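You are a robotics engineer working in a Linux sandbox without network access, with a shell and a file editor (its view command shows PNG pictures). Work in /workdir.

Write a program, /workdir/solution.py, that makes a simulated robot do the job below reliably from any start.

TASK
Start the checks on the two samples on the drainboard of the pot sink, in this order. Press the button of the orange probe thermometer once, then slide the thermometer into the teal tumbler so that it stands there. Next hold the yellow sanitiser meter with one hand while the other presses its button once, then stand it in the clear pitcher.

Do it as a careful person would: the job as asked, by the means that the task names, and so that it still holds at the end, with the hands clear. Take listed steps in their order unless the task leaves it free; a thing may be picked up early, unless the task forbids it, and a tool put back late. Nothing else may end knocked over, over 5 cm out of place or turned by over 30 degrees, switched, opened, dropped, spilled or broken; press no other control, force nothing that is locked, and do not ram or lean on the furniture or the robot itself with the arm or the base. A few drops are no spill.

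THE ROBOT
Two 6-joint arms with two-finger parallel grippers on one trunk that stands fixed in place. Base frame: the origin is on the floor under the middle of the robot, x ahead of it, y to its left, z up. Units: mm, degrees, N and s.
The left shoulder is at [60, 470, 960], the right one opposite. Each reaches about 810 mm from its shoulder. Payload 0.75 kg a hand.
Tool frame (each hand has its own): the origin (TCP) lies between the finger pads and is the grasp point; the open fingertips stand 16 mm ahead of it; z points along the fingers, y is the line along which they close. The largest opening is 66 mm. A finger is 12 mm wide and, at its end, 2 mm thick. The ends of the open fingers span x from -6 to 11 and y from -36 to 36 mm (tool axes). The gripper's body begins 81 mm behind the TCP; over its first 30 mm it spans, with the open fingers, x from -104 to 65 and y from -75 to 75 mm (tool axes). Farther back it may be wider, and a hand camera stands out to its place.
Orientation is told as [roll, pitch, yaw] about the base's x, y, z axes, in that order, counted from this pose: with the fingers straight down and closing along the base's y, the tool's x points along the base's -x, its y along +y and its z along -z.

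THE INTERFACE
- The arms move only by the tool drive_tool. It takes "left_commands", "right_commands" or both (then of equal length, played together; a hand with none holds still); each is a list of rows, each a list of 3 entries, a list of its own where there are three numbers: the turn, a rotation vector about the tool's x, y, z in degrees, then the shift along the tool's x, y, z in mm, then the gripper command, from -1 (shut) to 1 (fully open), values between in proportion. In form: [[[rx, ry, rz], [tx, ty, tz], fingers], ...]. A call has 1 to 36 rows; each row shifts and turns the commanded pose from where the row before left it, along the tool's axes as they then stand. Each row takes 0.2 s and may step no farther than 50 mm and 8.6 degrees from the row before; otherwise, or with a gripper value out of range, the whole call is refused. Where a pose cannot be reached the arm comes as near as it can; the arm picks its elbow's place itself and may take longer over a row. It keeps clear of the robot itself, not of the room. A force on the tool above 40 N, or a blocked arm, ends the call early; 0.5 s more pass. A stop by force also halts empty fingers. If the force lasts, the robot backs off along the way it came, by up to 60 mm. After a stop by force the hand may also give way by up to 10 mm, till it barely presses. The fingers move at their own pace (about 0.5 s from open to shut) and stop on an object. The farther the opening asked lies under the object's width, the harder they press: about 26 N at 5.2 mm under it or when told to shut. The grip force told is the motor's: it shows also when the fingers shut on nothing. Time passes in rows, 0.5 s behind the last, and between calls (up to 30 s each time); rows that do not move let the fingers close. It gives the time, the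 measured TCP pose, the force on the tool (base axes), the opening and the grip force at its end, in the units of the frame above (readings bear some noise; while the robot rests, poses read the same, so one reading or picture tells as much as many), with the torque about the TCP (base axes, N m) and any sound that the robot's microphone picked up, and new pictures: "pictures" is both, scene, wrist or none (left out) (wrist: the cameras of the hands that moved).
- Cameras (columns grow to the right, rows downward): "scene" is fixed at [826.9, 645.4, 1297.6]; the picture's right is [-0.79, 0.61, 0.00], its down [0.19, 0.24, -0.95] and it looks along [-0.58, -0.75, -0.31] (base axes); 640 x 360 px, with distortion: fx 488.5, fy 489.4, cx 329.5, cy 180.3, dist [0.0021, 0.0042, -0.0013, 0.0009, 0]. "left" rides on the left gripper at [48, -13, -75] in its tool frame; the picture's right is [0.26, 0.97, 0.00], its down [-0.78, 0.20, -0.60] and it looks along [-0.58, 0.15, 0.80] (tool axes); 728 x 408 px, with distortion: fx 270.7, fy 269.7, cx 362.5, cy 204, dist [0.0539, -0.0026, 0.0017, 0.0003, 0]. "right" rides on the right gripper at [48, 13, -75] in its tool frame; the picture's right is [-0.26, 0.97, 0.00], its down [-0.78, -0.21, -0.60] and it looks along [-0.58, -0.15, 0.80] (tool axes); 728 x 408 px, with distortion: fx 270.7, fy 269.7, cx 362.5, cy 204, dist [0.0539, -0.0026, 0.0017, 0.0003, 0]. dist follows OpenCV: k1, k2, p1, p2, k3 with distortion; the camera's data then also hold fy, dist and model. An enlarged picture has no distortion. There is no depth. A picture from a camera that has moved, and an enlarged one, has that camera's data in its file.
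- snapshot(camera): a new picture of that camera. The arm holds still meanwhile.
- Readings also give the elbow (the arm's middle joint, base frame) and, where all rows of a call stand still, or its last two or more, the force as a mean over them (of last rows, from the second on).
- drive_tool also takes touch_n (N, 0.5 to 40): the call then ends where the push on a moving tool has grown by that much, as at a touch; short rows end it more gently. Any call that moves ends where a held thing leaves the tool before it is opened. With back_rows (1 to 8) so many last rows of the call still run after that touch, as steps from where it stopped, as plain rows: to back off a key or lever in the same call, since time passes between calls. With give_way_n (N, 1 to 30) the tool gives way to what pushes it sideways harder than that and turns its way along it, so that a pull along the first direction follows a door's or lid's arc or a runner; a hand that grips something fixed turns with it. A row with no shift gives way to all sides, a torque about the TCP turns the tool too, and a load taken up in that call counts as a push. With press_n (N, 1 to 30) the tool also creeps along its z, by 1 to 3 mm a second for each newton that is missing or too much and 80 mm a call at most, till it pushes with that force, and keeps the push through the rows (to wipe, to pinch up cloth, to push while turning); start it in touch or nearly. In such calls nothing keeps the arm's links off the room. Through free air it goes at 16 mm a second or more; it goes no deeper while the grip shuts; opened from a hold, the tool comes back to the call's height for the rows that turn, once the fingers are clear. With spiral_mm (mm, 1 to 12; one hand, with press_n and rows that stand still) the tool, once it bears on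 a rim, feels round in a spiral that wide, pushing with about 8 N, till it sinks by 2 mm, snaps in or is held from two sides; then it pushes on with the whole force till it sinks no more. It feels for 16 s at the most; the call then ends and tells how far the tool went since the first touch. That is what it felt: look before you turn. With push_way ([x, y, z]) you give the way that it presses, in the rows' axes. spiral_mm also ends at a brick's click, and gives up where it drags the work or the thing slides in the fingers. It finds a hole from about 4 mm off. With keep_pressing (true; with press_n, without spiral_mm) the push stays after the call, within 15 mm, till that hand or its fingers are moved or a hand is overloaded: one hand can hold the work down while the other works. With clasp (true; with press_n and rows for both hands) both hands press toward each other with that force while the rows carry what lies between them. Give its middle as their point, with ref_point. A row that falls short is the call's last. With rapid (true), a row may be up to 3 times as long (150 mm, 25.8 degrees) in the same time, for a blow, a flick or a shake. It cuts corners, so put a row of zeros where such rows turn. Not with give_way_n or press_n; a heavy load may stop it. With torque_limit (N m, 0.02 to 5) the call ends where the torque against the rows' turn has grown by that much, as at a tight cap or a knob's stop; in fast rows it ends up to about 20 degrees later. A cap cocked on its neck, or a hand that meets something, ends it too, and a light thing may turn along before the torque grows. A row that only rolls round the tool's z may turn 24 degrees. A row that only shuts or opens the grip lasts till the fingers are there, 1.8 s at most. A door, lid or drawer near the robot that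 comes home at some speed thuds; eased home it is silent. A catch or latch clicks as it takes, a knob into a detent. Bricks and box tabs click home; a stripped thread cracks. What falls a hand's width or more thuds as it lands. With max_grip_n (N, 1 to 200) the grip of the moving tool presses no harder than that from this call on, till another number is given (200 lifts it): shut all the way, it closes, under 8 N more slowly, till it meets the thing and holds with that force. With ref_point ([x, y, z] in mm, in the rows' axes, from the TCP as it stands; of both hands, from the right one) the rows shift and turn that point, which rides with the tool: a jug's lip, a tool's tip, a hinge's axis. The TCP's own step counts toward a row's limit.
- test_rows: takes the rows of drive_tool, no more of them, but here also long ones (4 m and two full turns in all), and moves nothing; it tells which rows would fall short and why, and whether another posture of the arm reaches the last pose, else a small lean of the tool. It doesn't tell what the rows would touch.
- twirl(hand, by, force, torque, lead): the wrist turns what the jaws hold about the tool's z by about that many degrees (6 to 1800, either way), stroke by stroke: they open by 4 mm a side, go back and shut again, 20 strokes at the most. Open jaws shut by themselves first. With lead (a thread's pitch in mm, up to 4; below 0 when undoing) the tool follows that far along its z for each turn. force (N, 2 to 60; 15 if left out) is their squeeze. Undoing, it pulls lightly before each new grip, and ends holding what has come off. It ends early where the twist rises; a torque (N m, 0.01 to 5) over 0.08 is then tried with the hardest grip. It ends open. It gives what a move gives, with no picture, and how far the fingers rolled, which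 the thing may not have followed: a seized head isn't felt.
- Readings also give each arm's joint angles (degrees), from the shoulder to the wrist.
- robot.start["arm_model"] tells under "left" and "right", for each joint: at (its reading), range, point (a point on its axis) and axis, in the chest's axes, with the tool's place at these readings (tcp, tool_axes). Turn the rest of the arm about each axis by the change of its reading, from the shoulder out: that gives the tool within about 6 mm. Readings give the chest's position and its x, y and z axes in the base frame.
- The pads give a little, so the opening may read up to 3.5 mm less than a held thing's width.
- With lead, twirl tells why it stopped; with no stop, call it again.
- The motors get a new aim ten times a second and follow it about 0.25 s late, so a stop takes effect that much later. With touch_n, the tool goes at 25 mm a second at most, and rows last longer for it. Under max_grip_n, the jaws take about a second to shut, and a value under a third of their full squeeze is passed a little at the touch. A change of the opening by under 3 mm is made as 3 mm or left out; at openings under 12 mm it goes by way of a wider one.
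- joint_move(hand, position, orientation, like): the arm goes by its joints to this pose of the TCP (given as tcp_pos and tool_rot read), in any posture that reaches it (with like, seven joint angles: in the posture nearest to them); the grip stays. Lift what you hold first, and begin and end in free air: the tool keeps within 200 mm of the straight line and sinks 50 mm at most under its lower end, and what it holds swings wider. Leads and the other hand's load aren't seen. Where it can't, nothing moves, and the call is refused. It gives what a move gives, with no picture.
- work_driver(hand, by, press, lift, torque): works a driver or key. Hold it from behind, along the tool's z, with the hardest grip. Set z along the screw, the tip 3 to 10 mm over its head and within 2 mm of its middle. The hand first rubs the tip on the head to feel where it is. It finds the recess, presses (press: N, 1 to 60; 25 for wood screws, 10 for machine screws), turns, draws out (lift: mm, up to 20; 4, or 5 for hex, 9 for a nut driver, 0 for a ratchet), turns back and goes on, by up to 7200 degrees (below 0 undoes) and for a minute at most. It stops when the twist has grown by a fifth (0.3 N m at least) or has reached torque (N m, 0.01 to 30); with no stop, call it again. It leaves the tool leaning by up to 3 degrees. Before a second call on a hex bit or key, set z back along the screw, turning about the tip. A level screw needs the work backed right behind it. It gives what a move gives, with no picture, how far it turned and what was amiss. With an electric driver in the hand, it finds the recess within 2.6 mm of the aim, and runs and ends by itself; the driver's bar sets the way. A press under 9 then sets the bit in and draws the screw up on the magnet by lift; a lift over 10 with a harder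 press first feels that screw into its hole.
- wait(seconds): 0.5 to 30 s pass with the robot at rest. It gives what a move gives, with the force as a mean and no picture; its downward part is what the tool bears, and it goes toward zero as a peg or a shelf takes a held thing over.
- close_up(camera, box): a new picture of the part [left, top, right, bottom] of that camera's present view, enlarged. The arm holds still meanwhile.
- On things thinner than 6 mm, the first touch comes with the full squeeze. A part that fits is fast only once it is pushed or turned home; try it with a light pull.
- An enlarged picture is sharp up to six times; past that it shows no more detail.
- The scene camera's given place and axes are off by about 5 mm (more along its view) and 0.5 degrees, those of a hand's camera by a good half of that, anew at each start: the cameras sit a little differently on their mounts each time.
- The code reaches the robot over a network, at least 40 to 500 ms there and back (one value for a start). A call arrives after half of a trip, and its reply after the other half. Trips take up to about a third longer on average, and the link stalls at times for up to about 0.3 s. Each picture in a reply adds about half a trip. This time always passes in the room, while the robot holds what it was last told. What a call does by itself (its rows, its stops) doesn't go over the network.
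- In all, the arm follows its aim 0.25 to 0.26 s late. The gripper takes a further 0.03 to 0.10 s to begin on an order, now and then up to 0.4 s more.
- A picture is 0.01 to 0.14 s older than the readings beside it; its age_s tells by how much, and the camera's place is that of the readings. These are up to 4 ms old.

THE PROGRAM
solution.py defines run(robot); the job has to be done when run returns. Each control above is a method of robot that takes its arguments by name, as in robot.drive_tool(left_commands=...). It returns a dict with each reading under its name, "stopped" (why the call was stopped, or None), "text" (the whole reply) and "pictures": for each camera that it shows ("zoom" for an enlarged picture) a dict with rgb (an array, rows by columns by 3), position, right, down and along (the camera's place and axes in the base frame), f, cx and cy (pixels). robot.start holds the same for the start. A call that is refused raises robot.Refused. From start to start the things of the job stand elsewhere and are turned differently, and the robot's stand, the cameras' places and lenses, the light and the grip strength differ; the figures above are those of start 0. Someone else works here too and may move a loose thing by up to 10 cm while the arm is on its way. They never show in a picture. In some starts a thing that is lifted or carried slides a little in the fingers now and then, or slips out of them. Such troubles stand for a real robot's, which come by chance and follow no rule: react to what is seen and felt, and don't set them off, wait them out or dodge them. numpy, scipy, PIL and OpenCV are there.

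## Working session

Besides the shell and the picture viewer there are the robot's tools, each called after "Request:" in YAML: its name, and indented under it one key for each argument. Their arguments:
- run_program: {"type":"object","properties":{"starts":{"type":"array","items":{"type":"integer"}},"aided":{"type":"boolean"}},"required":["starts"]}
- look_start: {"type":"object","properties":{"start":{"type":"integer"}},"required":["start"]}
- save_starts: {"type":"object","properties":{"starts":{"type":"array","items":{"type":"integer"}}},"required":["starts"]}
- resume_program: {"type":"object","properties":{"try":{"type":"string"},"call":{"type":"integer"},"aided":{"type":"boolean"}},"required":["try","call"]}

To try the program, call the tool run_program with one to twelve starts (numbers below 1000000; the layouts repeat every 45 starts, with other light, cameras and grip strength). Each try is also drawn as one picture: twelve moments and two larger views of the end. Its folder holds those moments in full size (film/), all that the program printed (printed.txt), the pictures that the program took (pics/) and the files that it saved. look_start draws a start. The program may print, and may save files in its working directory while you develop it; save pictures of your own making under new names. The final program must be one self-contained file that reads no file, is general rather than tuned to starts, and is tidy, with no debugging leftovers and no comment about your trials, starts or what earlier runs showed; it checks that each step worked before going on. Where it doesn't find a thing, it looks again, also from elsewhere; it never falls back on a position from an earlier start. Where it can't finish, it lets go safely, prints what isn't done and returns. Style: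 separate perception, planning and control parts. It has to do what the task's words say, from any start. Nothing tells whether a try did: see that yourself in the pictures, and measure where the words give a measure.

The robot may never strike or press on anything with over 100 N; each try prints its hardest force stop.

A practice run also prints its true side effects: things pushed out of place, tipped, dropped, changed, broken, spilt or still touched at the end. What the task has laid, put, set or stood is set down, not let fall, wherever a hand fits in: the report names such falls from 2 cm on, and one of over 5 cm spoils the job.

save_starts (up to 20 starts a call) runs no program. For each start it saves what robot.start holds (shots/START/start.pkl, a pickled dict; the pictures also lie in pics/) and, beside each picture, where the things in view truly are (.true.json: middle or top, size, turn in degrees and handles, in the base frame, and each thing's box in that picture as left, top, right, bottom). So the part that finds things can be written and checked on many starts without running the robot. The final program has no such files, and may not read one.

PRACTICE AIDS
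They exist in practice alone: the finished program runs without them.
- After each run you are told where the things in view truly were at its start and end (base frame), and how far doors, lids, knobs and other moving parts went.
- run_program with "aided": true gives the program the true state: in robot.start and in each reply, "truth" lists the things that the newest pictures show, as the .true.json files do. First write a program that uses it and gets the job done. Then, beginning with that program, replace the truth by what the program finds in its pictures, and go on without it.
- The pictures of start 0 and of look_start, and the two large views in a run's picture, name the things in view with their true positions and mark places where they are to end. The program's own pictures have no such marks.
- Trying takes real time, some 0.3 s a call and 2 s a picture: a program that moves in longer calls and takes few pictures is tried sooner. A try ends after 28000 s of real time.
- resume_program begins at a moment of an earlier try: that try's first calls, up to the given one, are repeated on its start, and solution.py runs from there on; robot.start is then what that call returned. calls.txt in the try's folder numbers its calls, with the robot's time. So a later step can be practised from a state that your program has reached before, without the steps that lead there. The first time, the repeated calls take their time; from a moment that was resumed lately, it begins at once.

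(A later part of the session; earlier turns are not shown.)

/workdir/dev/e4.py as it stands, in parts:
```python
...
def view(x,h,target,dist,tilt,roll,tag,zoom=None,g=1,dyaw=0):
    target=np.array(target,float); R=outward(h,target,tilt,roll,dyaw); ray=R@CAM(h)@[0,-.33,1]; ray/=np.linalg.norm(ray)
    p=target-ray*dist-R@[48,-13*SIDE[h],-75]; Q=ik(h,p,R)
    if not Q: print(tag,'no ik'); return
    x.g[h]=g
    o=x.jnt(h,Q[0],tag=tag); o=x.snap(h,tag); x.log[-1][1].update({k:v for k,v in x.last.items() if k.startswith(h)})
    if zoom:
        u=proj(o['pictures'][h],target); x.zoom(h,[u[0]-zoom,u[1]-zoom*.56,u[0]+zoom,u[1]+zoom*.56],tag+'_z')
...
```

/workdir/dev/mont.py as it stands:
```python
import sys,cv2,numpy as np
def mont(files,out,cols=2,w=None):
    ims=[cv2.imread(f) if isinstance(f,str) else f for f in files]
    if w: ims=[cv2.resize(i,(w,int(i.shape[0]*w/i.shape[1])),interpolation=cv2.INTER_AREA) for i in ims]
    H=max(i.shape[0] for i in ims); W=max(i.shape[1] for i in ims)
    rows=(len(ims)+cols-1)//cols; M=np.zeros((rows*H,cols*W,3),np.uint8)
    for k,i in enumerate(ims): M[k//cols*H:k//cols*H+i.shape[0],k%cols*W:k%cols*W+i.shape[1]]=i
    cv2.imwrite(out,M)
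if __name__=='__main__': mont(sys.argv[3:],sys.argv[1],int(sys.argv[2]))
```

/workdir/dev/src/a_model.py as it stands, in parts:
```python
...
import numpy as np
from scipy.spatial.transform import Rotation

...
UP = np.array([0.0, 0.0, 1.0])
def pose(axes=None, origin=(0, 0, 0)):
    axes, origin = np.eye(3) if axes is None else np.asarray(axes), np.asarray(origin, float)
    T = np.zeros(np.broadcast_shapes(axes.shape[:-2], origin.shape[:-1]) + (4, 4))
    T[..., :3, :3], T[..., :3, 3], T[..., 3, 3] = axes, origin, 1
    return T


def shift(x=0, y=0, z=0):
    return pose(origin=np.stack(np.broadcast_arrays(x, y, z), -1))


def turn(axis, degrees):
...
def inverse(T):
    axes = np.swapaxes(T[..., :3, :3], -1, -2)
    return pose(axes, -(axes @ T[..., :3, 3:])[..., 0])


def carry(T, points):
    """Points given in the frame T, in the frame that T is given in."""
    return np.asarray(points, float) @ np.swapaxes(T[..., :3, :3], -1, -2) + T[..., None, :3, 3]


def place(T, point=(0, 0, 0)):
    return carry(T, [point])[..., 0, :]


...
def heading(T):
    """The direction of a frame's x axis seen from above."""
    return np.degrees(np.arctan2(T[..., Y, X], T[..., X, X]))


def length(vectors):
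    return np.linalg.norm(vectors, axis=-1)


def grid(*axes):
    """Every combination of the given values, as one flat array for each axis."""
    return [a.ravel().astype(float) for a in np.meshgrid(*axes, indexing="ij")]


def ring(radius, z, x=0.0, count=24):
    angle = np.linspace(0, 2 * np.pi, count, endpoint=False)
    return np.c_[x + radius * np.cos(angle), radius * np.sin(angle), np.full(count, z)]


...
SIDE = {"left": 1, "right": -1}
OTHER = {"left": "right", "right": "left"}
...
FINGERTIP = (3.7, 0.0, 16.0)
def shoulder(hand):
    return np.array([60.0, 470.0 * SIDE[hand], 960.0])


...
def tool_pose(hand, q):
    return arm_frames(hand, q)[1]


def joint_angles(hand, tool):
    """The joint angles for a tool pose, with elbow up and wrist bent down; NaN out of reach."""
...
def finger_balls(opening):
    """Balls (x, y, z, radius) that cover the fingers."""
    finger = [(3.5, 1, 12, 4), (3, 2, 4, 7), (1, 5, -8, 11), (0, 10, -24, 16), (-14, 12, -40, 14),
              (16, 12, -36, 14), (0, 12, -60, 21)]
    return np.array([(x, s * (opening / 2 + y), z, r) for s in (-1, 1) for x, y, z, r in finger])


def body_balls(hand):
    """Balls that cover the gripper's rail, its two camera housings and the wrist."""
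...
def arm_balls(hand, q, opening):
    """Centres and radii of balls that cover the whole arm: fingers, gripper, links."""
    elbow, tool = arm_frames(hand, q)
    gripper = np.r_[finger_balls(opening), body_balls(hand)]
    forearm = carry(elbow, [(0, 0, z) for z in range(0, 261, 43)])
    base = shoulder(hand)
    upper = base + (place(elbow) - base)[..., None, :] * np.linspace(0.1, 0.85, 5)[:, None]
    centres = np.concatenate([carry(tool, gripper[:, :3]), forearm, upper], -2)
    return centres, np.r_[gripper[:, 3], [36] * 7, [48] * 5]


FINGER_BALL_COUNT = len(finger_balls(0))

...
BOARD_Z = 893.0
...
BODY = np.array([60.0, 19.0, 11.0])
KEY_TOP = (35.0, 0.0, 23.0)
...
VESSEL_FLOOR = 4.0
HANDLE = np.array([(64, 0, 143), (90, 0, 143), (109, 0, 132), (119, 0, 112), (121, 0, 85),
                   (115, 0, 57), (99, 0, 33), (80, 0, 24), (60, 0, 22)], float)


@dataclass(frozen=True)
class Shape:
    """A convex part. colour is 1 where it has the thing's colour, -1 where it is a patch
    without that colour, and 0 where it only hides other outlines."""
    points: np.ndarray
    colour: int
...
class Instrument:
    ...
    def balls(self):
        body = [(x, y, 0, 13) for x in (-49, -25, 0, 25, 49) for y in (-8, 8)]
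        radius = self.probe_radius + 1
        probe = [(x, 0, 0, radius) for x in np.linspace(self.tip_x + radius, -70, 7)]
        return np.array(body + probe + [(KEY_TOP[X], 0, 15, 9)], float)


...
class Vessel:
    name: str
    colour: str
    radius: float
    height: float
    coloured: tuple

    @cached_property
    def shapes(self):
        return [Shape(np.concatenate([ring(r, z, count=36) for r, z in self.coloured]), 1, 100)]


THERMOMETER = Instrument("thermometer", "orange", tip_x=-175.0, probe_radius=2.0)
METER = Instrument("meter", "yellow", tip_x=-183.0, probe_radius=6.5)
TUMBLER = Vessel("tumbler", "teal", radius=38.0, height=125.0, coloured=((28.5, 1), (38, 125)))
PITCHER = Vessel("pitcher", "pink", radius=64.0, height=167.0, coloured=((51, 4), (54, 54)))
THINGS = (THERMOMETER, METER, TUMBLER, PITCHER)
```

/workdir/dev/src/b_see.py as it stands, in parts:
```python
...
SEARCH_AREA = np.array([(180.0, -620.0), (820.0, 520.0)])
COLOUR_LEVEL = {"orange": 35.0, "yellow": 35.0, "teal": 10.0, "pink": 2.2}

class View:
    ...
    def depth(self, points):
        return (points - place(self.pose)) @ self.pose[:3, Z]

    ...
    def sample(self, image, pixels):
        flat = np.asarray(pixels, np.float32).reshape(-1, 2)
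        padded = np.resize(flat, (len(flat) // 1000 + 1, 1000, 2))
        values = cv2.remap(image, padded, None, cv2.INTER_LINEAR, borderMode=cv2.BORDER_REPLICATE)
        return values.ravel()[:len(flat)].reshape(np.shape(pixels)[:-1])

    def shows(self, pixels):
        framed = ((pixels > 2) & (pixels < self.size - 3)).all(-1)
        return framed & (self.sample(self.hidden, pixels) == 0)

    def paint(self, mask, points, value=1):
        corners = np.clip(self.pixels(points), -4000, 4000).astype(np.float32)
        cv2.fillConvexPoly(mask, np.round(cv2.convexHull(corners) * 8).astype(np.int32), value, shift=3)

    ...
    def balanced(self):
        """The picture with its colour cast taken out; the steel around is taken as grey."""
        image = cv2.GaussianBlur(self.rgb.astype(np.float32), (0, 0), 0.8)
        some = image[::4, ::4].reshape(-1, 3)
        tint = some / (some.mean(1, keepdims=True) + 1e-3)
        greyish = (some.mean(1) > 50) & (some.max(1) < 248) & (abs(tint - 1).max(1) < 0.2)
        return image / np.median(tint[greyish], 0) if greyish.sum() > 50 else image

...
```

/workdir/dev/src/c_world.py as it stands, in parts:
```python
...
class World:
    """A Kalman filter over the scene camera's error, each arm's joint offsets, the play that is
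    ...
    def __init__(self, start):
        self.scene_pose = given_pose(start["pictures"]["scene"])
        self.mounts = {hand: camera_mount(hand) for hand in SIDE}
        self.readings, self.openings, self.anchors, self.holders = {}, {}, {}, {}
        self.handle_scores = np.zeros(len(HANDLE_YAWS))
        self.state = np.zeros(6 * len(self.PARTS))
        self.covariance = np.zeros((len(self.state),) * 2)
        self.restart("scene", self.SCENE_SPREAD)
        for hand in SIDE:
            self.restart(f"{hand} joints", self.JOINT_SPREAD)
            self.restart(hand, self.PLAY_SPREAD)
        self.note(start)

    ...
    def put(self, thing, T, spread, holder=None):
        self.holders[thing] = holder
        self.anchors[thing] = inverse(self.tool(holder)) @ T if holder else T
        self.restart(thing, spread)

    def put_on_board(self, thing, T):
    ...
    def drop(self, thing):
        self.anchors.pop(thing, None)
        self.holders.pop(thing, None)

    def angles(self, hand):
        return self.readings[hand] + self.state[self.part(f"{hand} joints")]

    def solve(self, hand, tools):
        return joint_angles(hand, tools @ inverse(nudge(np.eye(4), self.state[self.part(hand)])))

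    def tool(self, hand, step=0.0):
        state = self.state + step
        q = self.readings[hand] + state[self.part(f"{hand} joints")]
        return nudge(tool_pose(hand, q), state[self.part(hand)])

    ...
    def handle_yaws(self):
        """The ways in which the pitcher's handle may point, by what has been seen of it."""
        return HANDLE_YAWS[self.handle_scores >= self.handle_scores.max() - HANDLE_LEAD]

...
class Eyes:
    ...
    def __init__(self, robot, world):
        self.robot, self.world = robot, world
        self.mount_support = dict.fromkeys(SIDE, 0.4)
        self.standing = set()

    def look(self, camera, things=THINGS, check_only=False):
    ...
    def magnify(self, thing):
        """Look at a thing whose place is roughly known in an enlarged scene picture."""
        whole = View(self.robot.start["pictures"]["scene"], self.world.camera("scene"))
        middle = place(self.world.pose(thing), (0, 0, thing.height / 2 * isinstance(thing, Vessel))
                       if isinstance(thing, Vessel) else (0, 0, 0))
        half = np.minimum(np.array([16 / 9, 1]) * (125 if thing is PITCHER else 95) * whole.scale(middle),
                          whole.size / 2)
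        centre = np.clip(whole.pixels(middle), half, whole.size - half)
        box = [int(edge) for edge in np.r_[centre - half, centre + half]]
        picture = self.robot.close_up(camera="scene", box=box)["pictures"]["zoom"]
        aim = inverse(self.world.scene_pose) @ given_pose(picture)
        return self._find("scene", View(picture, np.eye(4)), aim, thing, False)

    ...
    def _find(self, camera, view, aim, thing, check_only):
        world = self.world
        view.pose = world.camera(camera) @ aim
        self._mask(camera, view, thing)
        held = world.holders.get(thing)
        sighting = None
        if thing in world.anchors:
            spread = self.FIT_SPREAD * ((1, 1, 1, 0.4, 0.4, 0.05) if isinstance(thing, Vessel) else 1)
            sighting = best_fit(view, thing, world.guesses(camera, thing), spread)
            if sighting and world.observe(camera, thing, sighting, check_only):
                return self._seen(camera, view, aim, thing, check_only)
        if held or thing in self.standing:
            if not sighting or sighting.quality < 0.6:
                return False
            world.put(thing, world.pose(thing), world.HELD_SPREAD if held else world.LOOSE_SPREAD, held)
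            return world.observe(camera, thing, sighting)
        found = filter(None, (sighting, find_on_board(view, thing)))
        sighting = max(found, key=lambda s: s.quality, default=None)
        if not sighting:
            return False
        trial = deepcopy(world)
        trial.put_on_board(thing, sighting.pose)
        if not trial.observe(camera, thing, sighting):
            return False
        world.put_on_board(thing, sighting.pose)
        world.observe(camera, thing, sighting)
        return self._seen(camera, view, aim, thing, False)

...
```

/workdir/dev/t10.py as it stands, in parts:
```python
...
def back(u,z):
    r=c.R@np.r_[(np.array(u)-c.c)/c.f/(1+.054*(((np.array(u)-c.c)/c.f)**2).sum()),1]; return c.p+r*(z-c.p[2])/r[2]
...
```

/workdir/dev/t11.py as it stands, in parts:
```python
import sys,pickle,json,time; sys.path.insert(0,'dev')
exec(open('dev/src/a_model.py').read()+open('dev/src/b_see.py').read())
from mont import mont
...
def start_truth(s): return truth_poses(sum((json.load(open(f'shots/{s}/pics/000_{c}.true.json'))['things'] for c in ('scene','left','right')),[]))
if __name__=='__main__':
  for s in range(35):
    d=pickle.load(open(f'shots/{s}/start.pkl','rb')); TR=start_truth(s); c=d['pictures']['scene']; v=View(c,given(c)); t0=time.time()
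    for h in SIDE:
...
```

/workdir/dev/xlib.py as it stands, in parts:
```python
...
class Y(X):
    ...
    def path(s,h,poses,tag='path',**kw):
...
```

View /workdir/dev/m.png

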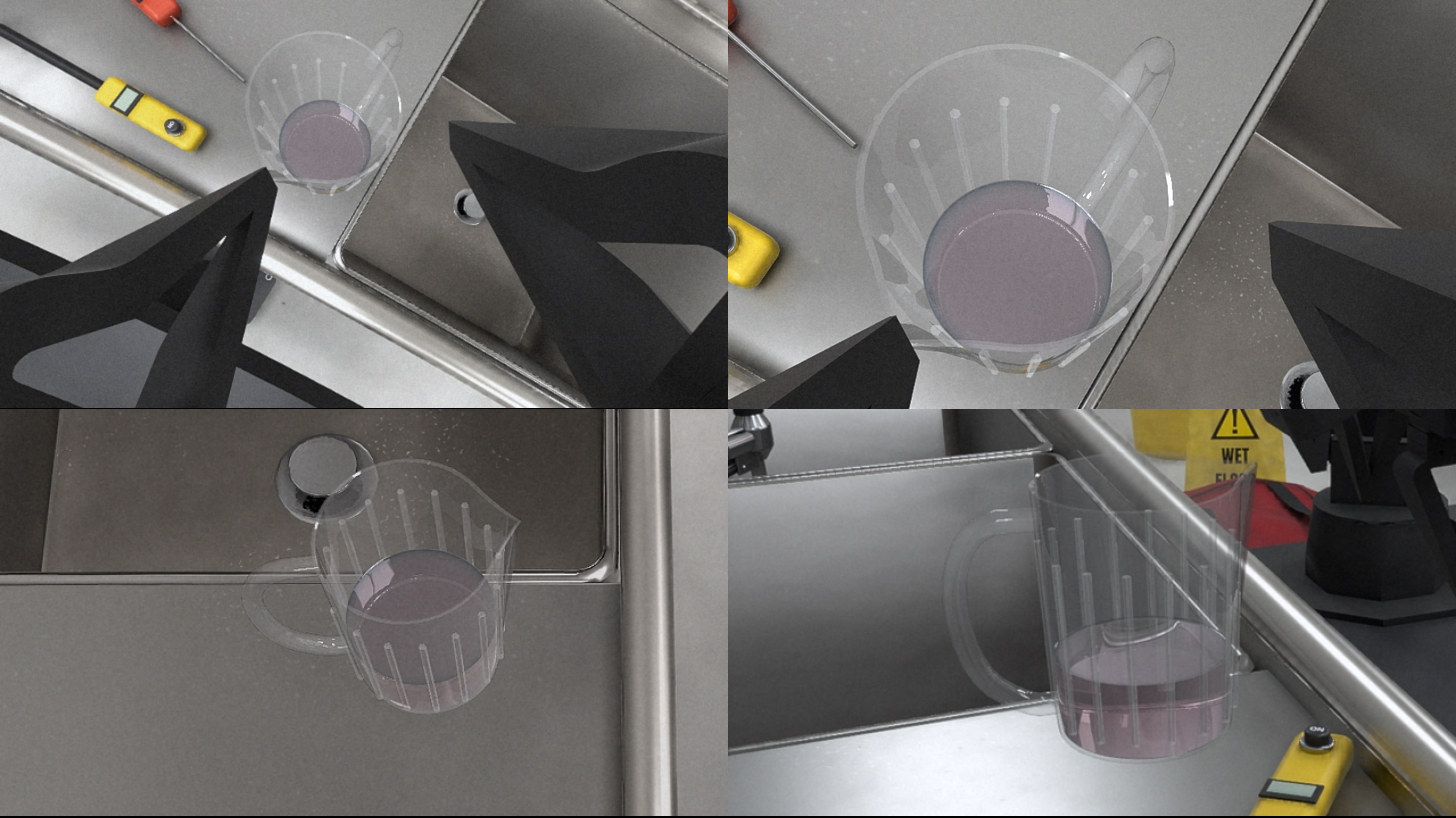

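```bash
cd /workdir; python3 - <<'E'
s=open('dev/src/b_see.py').read()
s=s.replace('''COLOUR_LEVEL = {''','''HANDLE_YAWS, HANDLE_LEAD = np.arange(0.0, 360, 6), 12.0
COLOUR_LEVEL = {''')
s=s.rstrip('\n')+'''


def handle_scores(view, T):
    """For each way that the pitcher's handle may point, the evidence that its faint outline
    gives: above zero where it shows, below where it is missing, zero where it is hidden."""
    scale = view.scale(place(T, (0, 0, PITCHER.height / 2)))
    grey = cv2.GaussianBlur(view.balanced.mean(2), (0, 0), max(0.4, 0.6 * scale))
    gx, gy = (cv2.Sobel(grey, cv2.CV_32F, *order) for order in ((1, 0), (0, 1)))
    energy = gx * gx + gy * gy
    energy += 3 * np.median(energy) + 1e-3
    doubled = (gx * gx - gy * gy) / energy, 2 * gx * gy / energy
    covered = view.hidden.copy()
    view.paint(covered, carry(T, np.r_[ring(PITCHER.radius - 2, 0), ring(PITCHER.radius + 5, PITCHER.height)]))

    knots = np.linspace(0, len(HANDLE) - 1, 40)
    line = np.stack([np.interp(knots, range(len(HANDLE)), column) for column in HANDLE.T], -1)
    line = carry(T @ turn(Z, HANDLE_YAWS), line)
    middle = view.pixels(line)
    along = np.gradient(middle, axis=1)
    normals = along[..., ::-1] * (1, -1) / (length(along)[..., None] + 1e-6)
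    half = HANDLE_RADIUS * view.focal[0] / np.maximum(view.depth(line), 20)[..., None]
    edges = np.concatenate([middle + half * normals, middle - half * normals], 1)
    nx, ny = np.moveaxis(np.tile(normals, (1, 2, 1)), -1, 0)
    weights = np.tile(np.minimum(length(along) / (4 * scale), 1), 2)
    weights *= view.shows(edges) & (view.sample(covered, edges) == 0)
    scores = []
    for moved in np.c_[tuple(grid(*[np.arange(-4, 5, 2)] * 2))] * scale:
        match = [view.sample(doubled[0], pixels) * (nx * nx - ny * ny) + view.sample(doubled[1], pixels) * 2 * nx * ny
                 for pixels in (edges + moved + k * scale * np.stack([nx, ny], -1) for k in (-1.2, 0, 1.2))]
        scores.append((weights * (np.max(match, 0) - 0.45)).sum(1))
    return np.max(scores, 0)


'''
open('dev/src/b_see.py','w').write(s)
s=open('dev/src/a_model.py').read()
s=s.replace('''(80, 0, 24), (60, 0, 22)], float)
''','''(80, 0, 24), (60, 0, 22)], float)
HANDLE_RADIUS = 8.5
SPOUT = (-71.0, 0.0, 168.0)
''')
s=s.replace('''    height: float
    coloured: tuple
''','''    height: float
    coloured: tuple
    rest: tuple
''')
s=s.replace('''@dataclass(frozen=True)
class Vessel:
''','''@dataclass(frozen=True)
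class Vessel:
    """coloured gives the coloured part's (radius, z) at both ends. rest tells how far off the
    middle an instrument is let go: at its tip, and the other way at the rim."""
''')
s=s.replace('''TUMBLER = Vessel("tumbler", "teal", radius=38.0, height=125.0, coloured=((28.5, 1), (38, 125)))
PITCHER = Vessel("pitcher", "pink", radius=64.0, height=167.0, coloured=((51, 4), (54, 54)))''','''TUMBLER = Vessel("tumbler", "teal", 38.0, 125.0, coloured=((28.5, 1), (38, 125)), rest=(14, 16))
PITCHER = Vessel("pitcher", "pink", 64.0, 167.0, coloured=((51, 4), (54, 54)), rest=(24, 38))''')
open('dev/src/a_model.py','w').write(s)
s=open('dev/src/c_world.py').read()
s=s.replace('''        self.handle_scores = np.zeros(len(HANDLE_YAWS))
''','''        self.handle_scores = np.zeros(len(HANDLE_YAWS))
        self.standing, self.footprints = set(), []
''').replace('''        self.standing = set()
''','').replace("thing in self.standing","thing in world.standing")
s=s.replace('''        self.holders.pop(thing, None)
''','''        self.holders.pop(thing, None)
        self.standing.discard(thing)

    def mark_board(self):
        """Remember where the things rest: what lies between those places is level board."""
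        for thing, holder in self.holders.items():
            if not holder and thing not in self.standing:
                corners = ring(thing.radius, 0, count=8) if isinstance(thing, Vessel) else [
                    (x, y, 0) for x in (thing.tip_x, BODY[X]) for y in (-BODY[Y], BODY[Y])]
                self.footprints.extend(carry(self.pose(thing), corners)[:, :2])
''')
s=s.replace('''        middle = place(self.world.pose(thing), (0, 0, thing.height / 2 * isinstance(thing, Vessel))
                       if isinstance(thing, Vessel) else (0, 0, 0))
''','''        middle = place(self.world.pose(thing)) + UP * (thing.height / 2 if isinstance(thing, Vessel) else 0)
''')
open('dev/src/c_world.py','w').write(s)
s=open('dev/src/a_model.py').read()
s=s.replace("from scipy.spatial.transform","from scipy.sparse.csgraph import dijkstra\nfrom scipy.spatial import ConvexHull\nfrom scipy.spatial.distance import cdist\nfrom scipy.spatial.transform")
open('dev/src/a_model.py','w').write(s)
E
cat > dev/src/d_plan.py <<'E'
# ======================================================================================
# Planning
# ======================================================================================

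# Outside the easy range friction grows or the wrist nears its straight position.
JOINT_RANGE = np.array([(-50, 125), (-80, 65), (42, 145), (-158, 158), (15, 115), (-164, 164)]).T
EASY_RANGE = np.array([(-30, 110), (-60, 50), (62, 130), (-120, 120), (32, 100), (-140, 140)]).T
RIM_Z, CLUTTER_Z = 945.0, 1005.0
TRAVEL_ROOM = 12.0
HOVER, CLOSE, OVER_KEY, WITHDRAW = 95.0, 35.0, 12.0, 70.0
GRASP_OPENING = 56.0
RELAY_COST = 2.0


class Trouble(Exception):
    """A step could not be planned or did not go as planned."""


@dataclass
class Option:
    """A hand and its tool's pose in an instrument's frame."""
    cost: float
    hand: str
    tool: np.ndarray


def strain(q):
    """A cost for postures near the joints' limits; infinite beyond them."""
    beyond = np.maximum((q - EASY_RANGE[0]) / (JOINT_RANGE[0] - EASY_RANGE[0]),
                        (q - EASY_RANGE[1]) / (JOINT_RANGE[1] - EASY_RANGE[1])).clip(0)
    return np.where((beyond <= 1).all(-1), (beyond ** 2).sum(-1), np.inf)


def tightness(room):
    return np.where(room >= 0, 2 * (1 - room / 18).clip(0) ** 2, np.inf)


def ball_gaps(centres, balls):
    """The distance from each point to the nearest of the balls."""
    return (cdist(centres.reshape(-1, 3), balls[:, :3]) - balls[:, 3]).min(1).reshape(centres.shape[:-1])


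def placed(T, balls, margin=0.0):
    return np.c_[carry(T, balls[:, :3]), balls[:, 3] + margin]


def home(hand):
    """A high pose at the side from which the hand's camera overlooks the board."""
    return shift(255, 370 * SIDE[hand], 1220) @ turn(Z, -55 * SIDE[hand]) @ turn(Y, 175)


class Space:
    """The room that one arm has. Each obstacle is grown by the least gap to be kept from it."""

    def __init__(self, world, hand, skip=(), partner=None):
        """partner: the other arm's joint angles, if that arm is to count as an obstacle."""
        self.world, self.hand = world, hand
        self.cylinders, self.balls = [(0, 0, 70, 3000)], np.array([(*shoulder(OTHER[hand]), 100)])
        for thing in world.anchors.keys() - {world.load(hand), *skip}:
            T = world.pose(thing)
            if isinstance(thing, Vessel):
                self.cylinders.append((T[X, 3], T[Y, 3], thing.radius + 8, T[Z, 3] + thing.height + 6))
            else:
                self.add(placed(T, thing.balls, 2 if T[Z, 3] < RIM_Z else 10))
            if thing is PITCHER:
                points = carry(T @ turn(Z, world.handle_yaws()), np.r_[HANDLE[1:-1], [SPOUT]]).reshape(-1, 3)
                self.add(np.c_[points, np.full(len(points), HANDLE_RADIUS + 9)])
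        if partner is not None:
            centres, radii = arm_balls(OTHER[hand], partner, world.openings[OTHER[hand]])
            self.add(np.c_[centres, radii + np.where(np.arange(len(radii)) < FINGER_BALL_COUNT, 2, 12)])
        self.board = ConvexHull(world.footprints).equations
        self.far_x = np.max(world.footprints, 0)[X] + 60

    def add(self, balls):
        self.balls = np.r_[self.balls, balls]

    def off_board(self, points):
        return (points[..., :2] @ self.board[:, :2].T + self.board[:, 2]).max(-1)

    def gaps(self, points, low=False):
        """The distance from each point to the nearest obstacle. Off the known board there may be
        its raised rim, and taller things at the back. For low points the board does not count."""
        x, y, z = np.moveaxis(points, -1, 0)
        ground = np.maximum(z - RIM_Z, np.minimum(z - BOARD_Z - 8, 10 - self.off_board(points)))
        gaps = np.minimum(np.where(low, np.inf, ground), np.maximum(self.far_x - x, z - CLUTTER_Z))
        for cx, cy, radius, top in self.cylinders:
            out, up = np.hypot(x - cx, y - cy) - radius, z - top
            gaps = np.minimum(gaps, np.hypot(out.clip(0), up.clip(0)) + np.maximum(out, up).clip(None, 0))
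        return np.minimum(gaps, ball_gaps(points, self.balls))

    def room(self, q, opening, load=None, working=True):
        """The least gap round the arm and its load (balls in the tool frame). At work, the
        fingers and the load may come down to the board."""
        centres, radii = arm_balls(self.hand, q, opening)
        low = working & (np.arange(len(radii)) < FINGER_BALL_COUNT)
        room = (self.gaps(centres, low) - radii).min(-1)
        if load is None:
            return room
        carried = self.gaps(carry(tool_pose(self.hand, q), load[:, :3]), working) - load[:, 3]
        return np.minimum(room, carried.min(-1))

    def reach(self, tools):
        """Joint angles and strain for sequences of tool poses that the arm is to pass through."""
        q = self.world.solve(self.hand, tools)
        smooth = (abs(np.diff(q, axis=-2)) < 50).all((-1, -2))
        return q, np.where(smooth, strain(q).max(-1), np.inf)

    def costs(self, tools, opening, load=None):
        """The cost of each sequence of tool poses."""
        q, costs = self.reach(tools)
        able = np.isfinite(costs)
        if able.any():
            costs[able] += tightness(self.room(q[able], opening, load).min(-1))
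        return costs

    def best(self, tools, preferences, opening, load=None):
        """The cost and index of the best sequence; obstacles are checked only as far as needed."""
        bounds = self.reach(tools)[1] + preferences
        order, best = np.argsort(bounds), (np.inf, 0)
        for batch in np.split(order, range(24, len(order), 24)):
            if not bounds[batch[0]] < best[0]:
                break
            costs = self.costs(tools[batch], opening, load) + preferences[batch]
            best = min(best, (costs.min(), batch[costs.argmin()]))
        return best


def load_balls(thing, grasp):
    return placed(inverse(grasp), thing.balls)


def plan_travel(world, hand, goal):
    """Joint angles to pass through on a free way to the goal angles."""
    space, thing = Space(world, hand, partner=world.angles(OTHER[hand])), world.load(hand)
    load = load_balls(thing, world.grasp(thing)) if thing else None
    ends = np.array([world.angles(hand), goal])

    def room(q):
        return space.room(q, world.openings[hand], load, working=False)

    end_room = room(ends)

    def free(a, b):
        q = np.linspace(a, b, int(abs(b - a).max() / 2) + 2)
        needed = np.minimum(TRAVEL_ROOM, (end_room - 1.5 + 0.4 * cdist(q, ends)).min(1))
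        return (room(q) >= needed).all()

    if free(*ends):
        return ends[1:]
    random = np.random.default_rng(0)
    for scatter in (12, 25, 45):
        nodes = ends[0] + random.uniform(-0.5, 1.5, (300, 1)).clip(0, 1) * (ends[1] - ends[0])
        nodes += scatter * (random.normal(size=nodes.shape) * (0.8, 0.6, 0.8, 1, 1, 1) + (0, -1, 0, 0, 0, 0))
        nodes = nodes[np.isfinite(strain(nodes))]
        nodes = np.r_[ends, nodes[room(nodes) > TRAVEL_ROOM + 5][:100]]
        weighted = nodes * (1, 1, 1, 0.5, 0.5, 0.5)
        steps, checked = cdist(weighted, weighted) + 10, set()
        steps[0, 1] = steps[1, 0] = np.inf
        for _ in range(300):
            before = dijkstra(steps, indices=1, return_predecessors=True)[1]
            if before[0] < 0:
                break
            route = [0]
            while route[-1] != 1:
                route.append(before[route[-1]])
            for a, b in zip(route, route[1:]):
                if (a, b) not in checked and not free(nodes[a], nodes[b]):
                    steps[a, b] = steps[b, a] = np.inf
                    break
                checked.add((a, b))
            else:
                return nodes[route[1:]]
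    raise Trouble(f"no free way for the {hand} hand")


def backed(tools, *distances):
    """Each tool pose drawn back along its fingers by each of the distances."""
    return tools[..., None, :, :] @ shift(z=-np.array(distances, float))


def grasp_poses(along, tilt, flip):
    """Grasps across an instrument's width. A tilt above zero leans the hand to the button's
    end; without a flip the hand's camera looks toward the probe."""
    tips = shift(along, 0, 4.5 - BODY[Z] + 6 * abs(np.sin(np.radians(tilt))))
    return tips @ turn(Y, tilt) @ turn(Z, flip) @ turn(X, 180) @ shift(*np.negative(FINGERTIP))


def press_poses():
    """Poses of the shut fingers just over the button, and a cost for their tilt."""
    tilt, lean, roll = grid((0, 15, 30, 45), range(0, 360, 30), range(0, 360, 30))
    tilt, lean, roll = (a[(tilt > 0) | (lean == 0)] for a in (tilt, lean, roll))
    tools = turn(Z, lean) @ turn(Y, tilt) @ turn(Z, roll) @ turn(X, 180)
    lowest = FINGERTIP + np.tanh(-4 * tools[:, Z, :3]) * (4.5, 1.5, 0)
    return shift(*np.add(KEY_TOP, OVER_KEY * UP)) @ tools @ pose(origin=-lowest), (tilt / 40) ** 2


def press_strokes(tools):
    return np.concatenate([backed(tools, HOVER, CLOSE), (shift(z=-OVER_KEY - 6) @ tools)[:, None]], 1)


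def insertions(thing, vessel):
    """Ways into a vessel, as the instrument's poses in the vessel's frame, and their costs.
    Each ends leaning close to the rim, toward the hand or away from it."""
    facing, side, first_lean = grid(range(0, 360, 15), (-1, 1), (0, -15, -30, -45))
    share = np.linspace(0, 1, 5)
    last_lean = side * np.degrees(np.arctan2(sum(vessel.rest), vessel.height - VESSEL_FLOOR))
    lean = first_lean[:, None] + np.outer(last_lean - first_lean, share)
    tip = shift(np.outer(side * vessel.rest[0], share), 0,
                np.linspace(vessel.height + 30, VESSEL_FLOOR + 2, len(share)))
    poses = turn(Z, facing)[:, None] @ tip @ turn(Y, -90 - lean) @ shift(-thing.tip_x)
    return poses, ((last_lean - first_lean) / 35) ** 2


class Planner:
    """Chooses hands, grasps and places from what the world holds."""

    def __init__(self, world):
        self.world = world
        self.shunned = []

    def shun(self, hand):
        """Keep away from the hand's present pose in later choices."""
        self.shunned.append((hand, self.world.tool(hand)))

    def _dislike(self, hand, tools):
        cost = np.zeros(len(tools))
        for other, T in self.shunned:
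            cosine = (np.einsum("nij,ij->n", tools[:, :3, :3], T[:3, :3]) - 1) / 2
            cost += 3 * (other == hand) * (cosine > 0.93) * (length(place(tools) - place(T)) < 130)
        return cost

    def press(self, thing):
        """The best way to the button, wherever the instrument is."""
        world, (tools, costs) = self.world, press_poses()
        holder, T, options = world.holders[thing], world.pose(thing), []
        for hand in SIDE.keys() - {holder}:
            space = Space(world, hand, [thing], world.angles(holder) if holder else None)
            cost, index = space.best(T @ press_strokes(tools), costs + self._dislike(hand, T @ tools), 0)
            options.append(Option(cost, hand, tools[index]))
        return min(options, key=lambda option: option.cost)

    def showing(self, thing, hand, grasp):
        """The cost and pose at which to hold an instrument up for the other hand to press."""
        world, (tools, tilt_costs) = self.world, press_poses()
        strokes = press_strokes(tools)
        gripper = np.r_[finger_balls(0), body_balls(OTHER[hand])]
        holder = np.r_[placed(grasp, finger_balls(2 * BODY[Y]), 2), placed(grasp, body_balls(hand), 12)]
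        room = (ball_gaps(carry(strokes, gripper[:, :3]), holder) - gripper[:, 3]).min((1, 2))
        few = np.argsort(tilt_costs + tightness(room))[:min(40, (room >= 0).sum())]
        if not len(few):
            return np.inf, None

        middle = np.mean(world.footprints, 0)
        x, y, z, yaw, pitch = grid((-70, 0), (-80, 0, 80), (60, 130, 200), range(0, 360, 30), (-20, 0, 20))
        poses = shift(middle[X] + x, y, BOARD_Z + z) @ turn(Z, yaw) @ turn(Y, pitch)
        holding, pressing = Space(world, hand, [thing]), Space(world, OTHER[hand], [thing])
        costs = z / 200 + (pitch / 40) ** 2
        costs += holding.costs((poses @ grasp)[:, None], 2 * BODY[Y], load_balls(thing, grasp))
        poses, costs = poses[np.isfinite(costs)], costs[np.isfinite(costs)]
        reach = pressing.reach(poses[:, None, None] @ strokes[few, ::2])[1]
        bounds, best = costs + (reach + (tilt_costs + tightness(room))[few]).min(1), (np.inf, None)
        for index in np.argsort(bounds)[:40]:
            if not bounds[index] < best[0]:
                break
            space = Space(world, OTHER[hand], [thing], world.solve(hand, poses[index] @ grasp))
            cost = costs[index] + space.best(poses[index] @ strokes[few], tilt_costs[few], 0)[0]
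            best = min(best, (cost, poses[index]), key=lambda pair: pair[0])
        return best

    def insertion(self, thing, vessel, hand, grasp):
        """The cost of the best way into the vessel with this grasp, and its poses."""
        poses, costs = insertions(thing, vessel)
        tools = self.world.pose(vessel) @ poses @ grasp
        costs = costs + self._dislike(hand, tools[:, 0])
        tools = np.concatenate([tools, backed(tools[:, -1], WITHDRAW)], 1)
        cost, index = Space(self.world, hand, [thing]).best(tools, costs, GRASP_OPENING)
        return cost, poses[index]

    def showing_grasps(self, thing):
        """Grasps that leave the button free for the other hand."""
        along, tilt, flip = grid((-10,), (-40, -25, -10), (0, 180))
        return [Option(cost + self.showing(thing, hand, grasp)[0], hand, grasp) for hand in SIDE
                for cost, grasp in zip((tilt / 50) ** 2, grasp_poses(along, tilt, flip))]

    def inserting_grasps(self, thing, vessel):
        """Grasps with which the instrument can be stood in the vessel."""
        along, tilt, flip = grid((-5, 12, 28), range(-30, 46, 15), (0, 180))
        costs = (along / 45) ** 2 + (tilt / 50) ** 2 + flip / 180
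        return [Option(cost + self.insertion(thing, vessel, hand, grasp)[0], hand, grasp) for hand in SIDE
                for cost, grasp in zip(costs, grasp_poses(along, tilt, flip))]

    def picks(self, thing, options):
        """The options that work on the instrument as it lies, best first. For a long reach the
        hand may lean a little to one side."""
        T, leans, picks = self.world.pose(thing), np.array([0, -7, 7, -14, 14]), []
        leaning = shift(z=GRASP_OPENING / 3 * abs(np.sin(np.radians(leans)))) @ turn(X, leans)
        spaces = {hand: Space(self.world, hand, [thing]) for hand in SIDE}
        for option in options:
            tools = leaning @ option.tool
            costs = option.cost + (leans / 9) ** 2 + self._dislike(option.hand, T @ tools)
            costs += spaces[option.hand].costs(backed(T @ tools, HOVER, CLOSE, 0), GRASP_OPENING)
            lifted = spaces[option.hand].gaps(carry(T @ option.tool @ shift(z=-HOVER), load_balls(
                thing, option.tool)[:, :3]), True) - thing.balls[:, 3]
            if np.isfinite(costs.min()) and lifted.min() > -5:
                picks.append((Option(costs.min(), option.hand, tools[costs.argmin()]), option))
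        return sorted(picks, key=lambda pair: pair[0].cost)

    def relay(self, thing, holds, wanted):
        """Where to lay the instrument down from one of the holds, so that one of the wanted
        grasps can take it up again: the cost, the index of the hold and the pose."""
        spaces = {hand: Space(self.world, hand, [thing]) for hand in SIDE}
        low, high = np.min(self.world.footprints, 0), np.max(self.world.footprints, 0)
        x, y, yaw = grid(np.arange(low[X], high[X], 30), np.arange(low[Y], high[Y], 30), range(0, 360, 20))
        spots = shift(x, y, BOARD_Z + BODY[Z]) @ turn(Z, yaw)
        points = carry(spots, thing.balls[:, :3])
        room = np.minimum(spaces["left"].gaps(points, True) - 15, 8 - spaces["left"].off_board(points))
        spots = spots[(room - thing.balls[:, 3]).min(1) > 0]
        spots = spots[np.random.default_rng(0).permutation(len(spots))[:300]]
        if not len(spots) or not holds or not wanted:
            return np.inf, None, None

        def costs(options):
            return np.array([option.cost + spaces[option.hand].costs(
                backed(spots @ option.tool, HOVER, 0), GRASP_OPENING) for option in options])

        first = costs(holds)
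        total = first.min(0) + costs(sorted(wanted, key=lambda option: option.cost)[:14]).min(0)
        return total.min() + RELAY_COST, first[:, total.argmin()].argmin(), spots[total.argmin()]

    def first_grasp(self, thing, wanted):
        """The grasp to take a lying instrument with: a wanted one, or else one to move it with."""
        wanted = [option for option in wanted if np.isfinite(option.cost)]
        direct = [pick for pick, _ in self.picks(thing, wanted)][:1]
        if direct and direct[0].cost < min(option.cost for option in wanted) + RELAY_COST:
            return direct[0]
        along, tilt, flip = grid((-30, -10, 15), range(-45, 46, 15), (0, 180))
        picks = self.picks(thing, [
            Option(cost, hand, grasp) for hand in SIDE for cost, grasp in
            zip(((along + 10) / 40) ** 2 + (tilt / 50) ** 2, grasp_poses(along, tilt, flip))])[:10]
        cost, index, _ = self.relay(thing, [Option(p.cost, p.hand, o.tool) for p, o in picks], wanted)
        if np.isfinite(cost):
            direct.append(Option(cost, picks[index][0].hand, picks[index][0].tool))
        if not direct:
            raise Trouble(f"no way to take the {thing.name}")
        return min(direct, key=lambda option: option.cost)


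E
cat > dev/t13.py <<'E'
import sys; sys.path.insert(0,'dev')
from t11 import *
exec(open('dev/src/c_world.py').read()+open('dev/src/d_plan.py').read())
def true_world(s):
    d=pickle.load(open(f'shots/{s}/start.pkl','rb')); TR=start_truth(s); w=World(d)
    if PITCHER not in TR: TR[PITCHER]=shift(380,-130,BOARD_Z)
    for th in THINGS: w.put_on_board(th,TR[th])
    w.handle_scores=-100.*(abs((HANDLE_YAWS-heading(TR[PITCHER])+180)%360-180)>10)
    for h in SIDE: w.readings[h]=joint_angles(h,home(h))
    w.mark_board(); return w
def desc(o):
    G=o.tool; z=G[:3,2]; tip=place(G,FINGERTIP)
    return f"{o.hand[0]} c{o.cost:.1f} g{tip[0]:.0f} b{np.degrees(np.arctan2(-z[0],-z[2])):.0f} s{np.degrees(np.arcsin(z[1])):.0f} {'A' if G[0,0]>0 else 'B'}"
if __name__=='__main__':
  print([joint_angles(h,home(h)) for h in SIDE])
  for s in map(int,sys.argv[1:]):
    w=true_world(s); P=Planner(w); t0=time.time(); o=P.press(THERMOMETER); out=f"{s}: press {o.hand[0]} {o.cost:.1f} t{np.degrees(np.arccos(-o.tool[2,2])):.0f}"
    W=P.inserting_grasps(THERMOMETER,TUMBLER); out+=f" | ins {desc(min(W,key=lambda o:o.cost))} ({time.time()-t0:.0f}s)"
    try: o=P.first_grasp(THERMOMETER,W); out+=f" first {desc(o)}"
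    except Trouble as e: out+=' '+str(e)
    w.put(THERMOMETER,w.pose(TUMBLER)@shift(0,0,4+175)@turn(Y,-90),w.LOOSE_SPREAD); t0=time.time()
    W=P.showing_grasps(METER); out+=f" | show {desc(min(W,key=lambda o:o.cost))} ({time.time()-t0:.0f}s)"
    try: o=P.first_grasp(METER,W); out+=f" first {desc(o)}"
    except Trouble as e: out+=' '+str(e)
    t0=time.time(); W=P.inserting_grasps(METER,PITCHER); out+=f" | ins {desc(min(W,key=lambda o:o.cost))}"
    c,_,spot=P.relay(METER,[Option(0,o.hand,o.tool)],[x for x in W if np.isfinite(x.cost)]); out+=f" relay {c:.1f} ({time.time()-t0:.0f}s)"
    print(out,flush=True)
E
OMP_NUM_THREADS=1 python3 dev/t13.py 0 1 2 3
```

```text
[array([ 24.9, -21. ,  79.3,   2.8, 117.3, -28.7]), array([ 24.9, -21. ,  79.3,   2.8, 117.3, -28.7])]
0: press l inf t0 | ins l cinf g-5 b-30 s-0 A (1s) no way to take the thermometer | show l cinf g-10 b-40 s-0 A (0s) no way to take the meter | ins l cinf g-5 b-30 s-0 A relay inf (1s)
1: press l inf t0 | ins l cinf g-5 b-30 s-0 A (1s) no way to take the thermometer | show l cinf g-10 b-40 s-0 A (0s) no way to take the meter | ins l cinf g-5 b-30 s-0 A relay inf (1s)
2: press l inf t0 | ins l cinf g-5 b-30 s-0 A (1s) no way to take the thermometer | show l cinf g-10 b-40 s-0 A (0s) no way to take the meter | ins l cinf g-5 b-30 s-0 A relay inf (1s)
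3: press l inf t0 | ins l cinf g-5 b-30 s-0 A (1s) no way to take the thermometer | show l cinf g-10 b-40 s-0 A (0s) no way to take the meter | ins l cinf g-5 b-30 s-0 A relay inf (0s)
```

```bash
cd /workdir; python3 - <<'E'
s=open('dev/src/d_plan.py').read()
s=s.replace("shift(255, 370 * SIDE[hand], 1220) @ turn(Z, -55 * SIDE[hand]) @ turn(Y, 175)","shift(290, 350 * SIDE[hand], 1210) @ turn(Z, -55 * SIDE[hand]) @ turn(Y, 155)")
s=s.replace('''        low = working & (np.arange(len(radii)) < FINGER_BALL_COUNT)
''','''        low = np.zeros(len(radii), bool)
        low[:FINGER_BALL_COUNT], low[-UPPER_ARM_BALL_COUNT:] = working, True
''')
open('dev/src/d_plan.py','w').write(s)
s=open('dev/src/a_model.py').read()
s=s.replace('''np.linspace(0.1, 0.85, 5)[:, None]''','''np.linspace(0.1, 0.85, UPPER_ARM_BALL_COUNT)[:, None]''').replace("[48] * 5]","[48] * UPPER_ARM_BALL_COUNT]")
s=s.replace("FINGER_BALL_COUNT = len(finger_balls(0))","FINGER_BALL_COUNT, UPPER_ARM_BALL_COUNT = len(finger_balls(0)), 5")
open('dev/src/a_model.py','w').write(s)
E
export OMP_NUM_THREADS=1; python3 dev/t13.py $(seq 0 2 34) > /tmp/a.txt & python3 dev/t13.py $(seq 1 2 34) > /tmp/b.txt; wait; cat /tmp/a.txt /tmp/b.txt | sort -n
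```

```text
0: press r 3.2 t45 | ins l c0.0 g-5 b-0 s-0 A (1s) no way to take the thermometer | show r c1.3 g-10 b-40 s-0 A (1s) first r c1.5 g-10 b-25 s-0 A | ins r c0.6 g12 b15 s-0 A relay 6.8 (1s)
[array([ 15.6, -26.3,  89.4,  15.7,  96.8, -34.7]), array([ 15.6, -26.3,  89.4,  15.7,  96.8, -34.7])]
[array([ 15.6, -26.3,  89.4,  15.7,  96.8, -34.7]), array([ 15.6, -26.3,  89.4,  15.7,  96.8, -34.7])]
1: press l 0.1 t15 | ins l c0.0 g-5 b-0 s-0 A (1s) first l c0.1 g-5 b15 s-0 A | show l c1.1 g-10 b-25 s-0 A (1s) first l c1.1 g-10 b-25 s-0 A | ins r c0.9 g12 b15 s-0 A relay 4.7 (1s)
2: press r 0.6 t30 | ins l c0.0 g-5 b-0 s-0 A (1s) first r c2.6 g-5 b-15 s7 A | show r c1.1 g-10 b-25 s-0 A (0s) first r c1.6 g-10 b-40 s0 B | ins r c0.6 g12 b15 s-0 A relay 3.3 (1s)
3: press l 0.7 t30 | ins l c0.0 g-5 b-0 s-0 A (0s) no way to take the thermometer | show l c1.5 g-10 b-40 s-0 A (0s) first l c2.7 g-10 b-40 s0 B | ins r c3.3 g12 b15 s0 B relay inf (0s)
4: press l 0.6 t30 | ins l c0.0 g-5 b-0 s-0 A (0s) first l c1.5 g-5 b30 s-0 A | show l c1.1 g-10 b-25 s-0 A (1s) first l c1.1 g-10 b-25 s-0 A | ins r c0.6 g12 b15 s-0 A relay 3.9 (1s)
5: press l 1.3 t45 | ins l c0.0 g-5 b-0 s-0 A (0s) first l c5.2 g-10 b-45 s-5 B | show l c1.5 g-10 b-40 s-0 A (0s) first l c1.7 g-10 b-10 s-0 A | ins r c1.0 g12 b15 s-0 A relay inf (0s)
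6: press l 0.1 t15 | ins l c0.0 g-5 b-0 s-0 A (0s) first l c0.1 g-5 b15 s-0 A | show l c1.4 g-10 b-25 s-0 A (1s) first l c1.4 g-10 b-25 s-0 A | ins r c0.8 g12 b15 s-0 A relay 3.7 (1s)
7: press l 0.6 t30 | ins l c0.0 g-5 b-0 s-0 A (0s) first l c1.9 g12 b30 s-0 A | show l c1.8 g-10 b-25 s-0 A (0s) first l c7.9 g15 b45 s-0 A | ins r c0.6 g12 b15 s-0 A relay inf (0s)
8: press l 0.6 t30 | ins l c0.0 g-5 b-0 s-0 A (0s) first l c3.1 g12 b-15 s14 A | show l c1.1 g-10 b-25 s-0 A (0s) first l c1.1 g-10 b-25 s-0 A | ins r c0.6 g12 b15 s-0 A relay 3.9 (1s)
9: press r 0.6 t30 | ins l c0.0 g-5 b-0 s-0 A (0s) first r c3.6 g12 b-15 s14 A | show r c1.1 g-10 b-40 s-0 A (0s) first r c1.7 g-10 b-10 s-0 A | ins r c0.6 g12 b15 s-0 A relay 2.6 (0s)
10: press l 0.6 t30 | ins l c0.0 g-5 b-0 s-0 A (0s) first l c4.1 g12 b15 s-14 A | show l c1.1 g-10 b-25 s-0 A (1s) first l c3.1 g-10 b-25 s0 B | ins r c0.9 g12 b15 s-0 A relay 4.0 (1s)
11: press l 0.6 t30 | ins l c0.0 g-5 b-0 s-0 A (0s) first l c0.4 g-5 b30 s-0 A | show l c1.1 g-10 b-25 s-0 A (0s) first r c2.9 g-10 b-25 s-6 A | ins r c0.6 g12 b15 s-0 A relay inf (1s)
12: press l 0.8 t30 | ins l c0.0 g-5 b-0 s-0 A (0s) first l c3.0 g-5 b-15 s7 B | show r c1.1 g-10 b-40 s-0 A (1s) first l c4.1 g-10 b-0 s-0 A | ins r c0.6 g12 b15 s-0 A relay 2.6 (0s)
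13: press r 1.7 t30 | ins l c0.0 g-5 b-0 s-0 A (0s) no way to take the thermometer | show l c1.1 g-10 b-25 s-0 A (0s) first l c2.7 g-10 b-40 s0 B | ins r c0.6 g12 b15 s-0 A relay 5.8 (0s)
14: press r 0.9 t30 | ins l c0.0 g-5 b-0 s-0 A (0s) no way to take the thermometer | show r c1.1 g-10 b-25 s-0 A (0s) first r c2.2 g-10 b-25 s0 B | ins r c0.6 g12 b15 s-0 A relay 3.1 (1s)
15: press l 0.6 t30 | ins l c0.0 g-5 b-0 s-0 A (0s) first l c1.7 g12 b15 s-7 A | show r c2.2 g-10 b-40 s-0 A (0s) no way to take the meter | ins r c0.6 g12 b15 s-0 A relay inf (0s)
16: press l 0.1 t15 | ins l c0.0 g-5 b-0 s-0 A (0s) first l c0.3 g-5 b15 s-0 A | show l c1.1 g-10 b-25 s-0 A (0s) first l c1.8 g-10 b-10 s-0 A | ins r c0.6 g12 b15 s-0 A relay 2.8 (0s)
17: press l 0.5 t15 | ins l c0.0 g-5 b-0 s-0 A (0s) no way to take the thermometer | show l c1.1 g-10 b-40 s-0 A (0s) first r c5.3 g15 b15 s7 A | ins r c0.6 g12 b15 s-0 A relay 2.7 (0s)
18: press l 1.3 t45 | ins l c0.0 g-5 b-0 s-0 A (0s) no way to take the thermometer | show r c2.6 g-10 b-25 s-0 A (0s) first l c10.8 g-10 b-46 s-10 B | ins r c0.9 g12 b15 s-0 A relay 7.3 (0s)
19: press l 0.7 t30 | ins l c0.0 g-5 b-0 s-0 A (0s) first l c7.8 g-30 b31 s-12 A | show l c1.5 g-10 b-25 s-0 A (0s) first l c2.4 g-10 b-40 s0 B | ins r c0.8 g12 b15 s-0 A relay inf (0s)
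20: press l 0.6 t30 | ins l c0.0 g-5 b-0 s-0 A (0s) first l c3.0 g12 b15 s-14 A | show l c1.2 g-10 b-25 s-0 A (0s) first l c1.9 g-10 b-10 s-0 A | ins r c0.6 g12 b15 s-0 A relay 2.8 (0s)
21: press r 0.6 t30 | ins l c0.0 g-5 b-0 s-0 A (0s) first r c7.8 g15 b15 s14 A | show r c1.1 g-10 b-25 s-0 A (0s) first r c3.4 g-10 b15 s-0 A | ins r c0.6 g12 b15 s-0 A relay 2.6 (0s)
22: press l 0.6 t30 | ins l c0.0 g-5 b-0 s-0 A (0s) first l c0.9 g12 b-15 s-0 A | show l c1.1 g-10 b-25 s-0 A (0s) first l c1.1 g-10 b-25 s-0 A | ins r c1.1 g12 b15 s-0 A relay inf (0s)
23: press r inf t0 | ins l c0.0 g-5 b-0 s-0 A (0s) no way to take the thermometer | show l c1.5 g-10 b-25 s-0 A (0s) first l c5.5 g-10 b-26 s-13 A | ins r c0.6 g12 b15 s-0 A relay inf (0s)
24: press r 0.4 t15 | ins l c0.0 g-5 b-0 s-0 A (0s) first r c3.4 g-10 b15 s-0 A | show r c1.1 g-10 b-40 s-0 A (0s) first l c1.1 g-10 b-25 s-0 A | ins r c0.6 g12 b15 s-0 A relay 2.6 (0s)
25: press l 0.4 t15 | ins l c0.0 g-5 b-0 s-0 A (0s) no way to take the thermometer | show l c1.2 g-10 b-25 s-0 A (0s) first l c1.9 g-10 b-10 s-0 A | ins r c0.6 g12 b15 s-0 A relay 5.1 (0s)
26: press l 0.1 t15 | ins l c0.0 g-5 b-0 s-0 A (0s) first l c0.8 g-5 b-0 s-0 A | show l c1.1 g-10 b-25 s-0 A (0s) first l c1.6 g-10 b-10 s-0 A | ins r c0.6 g12 b15 s-0 A relay 3.5 (0s)
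27: press r 0.9 t30 | ins l c0.0 g-5 b-0 s-0 A (0s) no way to take the thermometer | show r c1.1 g-10 b-40 s-0 A (0s) first r c1.6 g-10 b-10 s-0 A | ins r c0.6 g12 b15 s-0 A relay 2.6 (0s)
28: press l 0.6 t30 | ins l c0.0 g-5 b-0 s-0 A (0s) first l c1.3 g28 b30 s-0 A | show l c2.4 g-10 b-10 s-0 A (0s) first r c6.5 g-10 b15 s-7 A | ins r c0.9 g12 b15 s-0 A relay 3.4 (0s)
29: press l 0.6 t30 | ins l c0.0 g-5 b-0 s-0 A (0s) first l c3.3 g12 b-15 s14 A | show l c1.5 g-10 b-25 s-0 A (0s) first l c4.5 g-10 b-10 s14 A | ins r c0.6 g12 b15 s-0 A relay 2.7 (0s)
30: press r 0.6 t30 | ins l c0.0 g-5 b-0 s-0 A (0s) first r c5.4 g-10 b30 s6 A | show r c1.1 g-10 b-25 s-0 A (0s) first r c1.8 g-10 b-10 s-0 A | ins r c0.6 g12 b15 s-0 A relay 2.8 (0s)
31: press l 1.3 t45 | ins l c0.0 g-5 b-0 s-0 A (0s) no way to take the thermometer | show l c1.3 g-10 b-25 s-0 A (0s) first l c1.9 g-10 b-10 s-0 A | ins r c0.6 g12 b15 s-0 A relay 3.8 (0s)
32: press l 0.6 t30 | ins l c0.0 g-5 b-0 s-0 A (0s) first l c3.3 g12 b15 s14 A | show l c1.1 g-10 b-25 s-0 A (0s) first l c1.6 g-10 b-10 s-0 A | ins r c0.6 g12 b15 s-0 A relay 3.7 (1s)
33: press l 0.6 t30 | ins l c0.0 g-5 b-0 s-0 A (0s) first l c4.8 g12 b31 s-12 A | show l c1.4 g-10 b-25 s-0 A (0s) first l c9.8 g-10 b31 s12 A | ins r c0.6 g12 b15 s-0 A relay 3.0 (0s)
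34: press l 0.7 t30 | ins l c0.0 g-5 b-0 s-0 A (0s) no way to take the thermometer | show l c1.4 g-10 b-25 s-0 A (1s) first l c1.4 g-10 b-25 s-0 A | ins r c0.6 g12 b15 s-0 A relay inf (1s)
```

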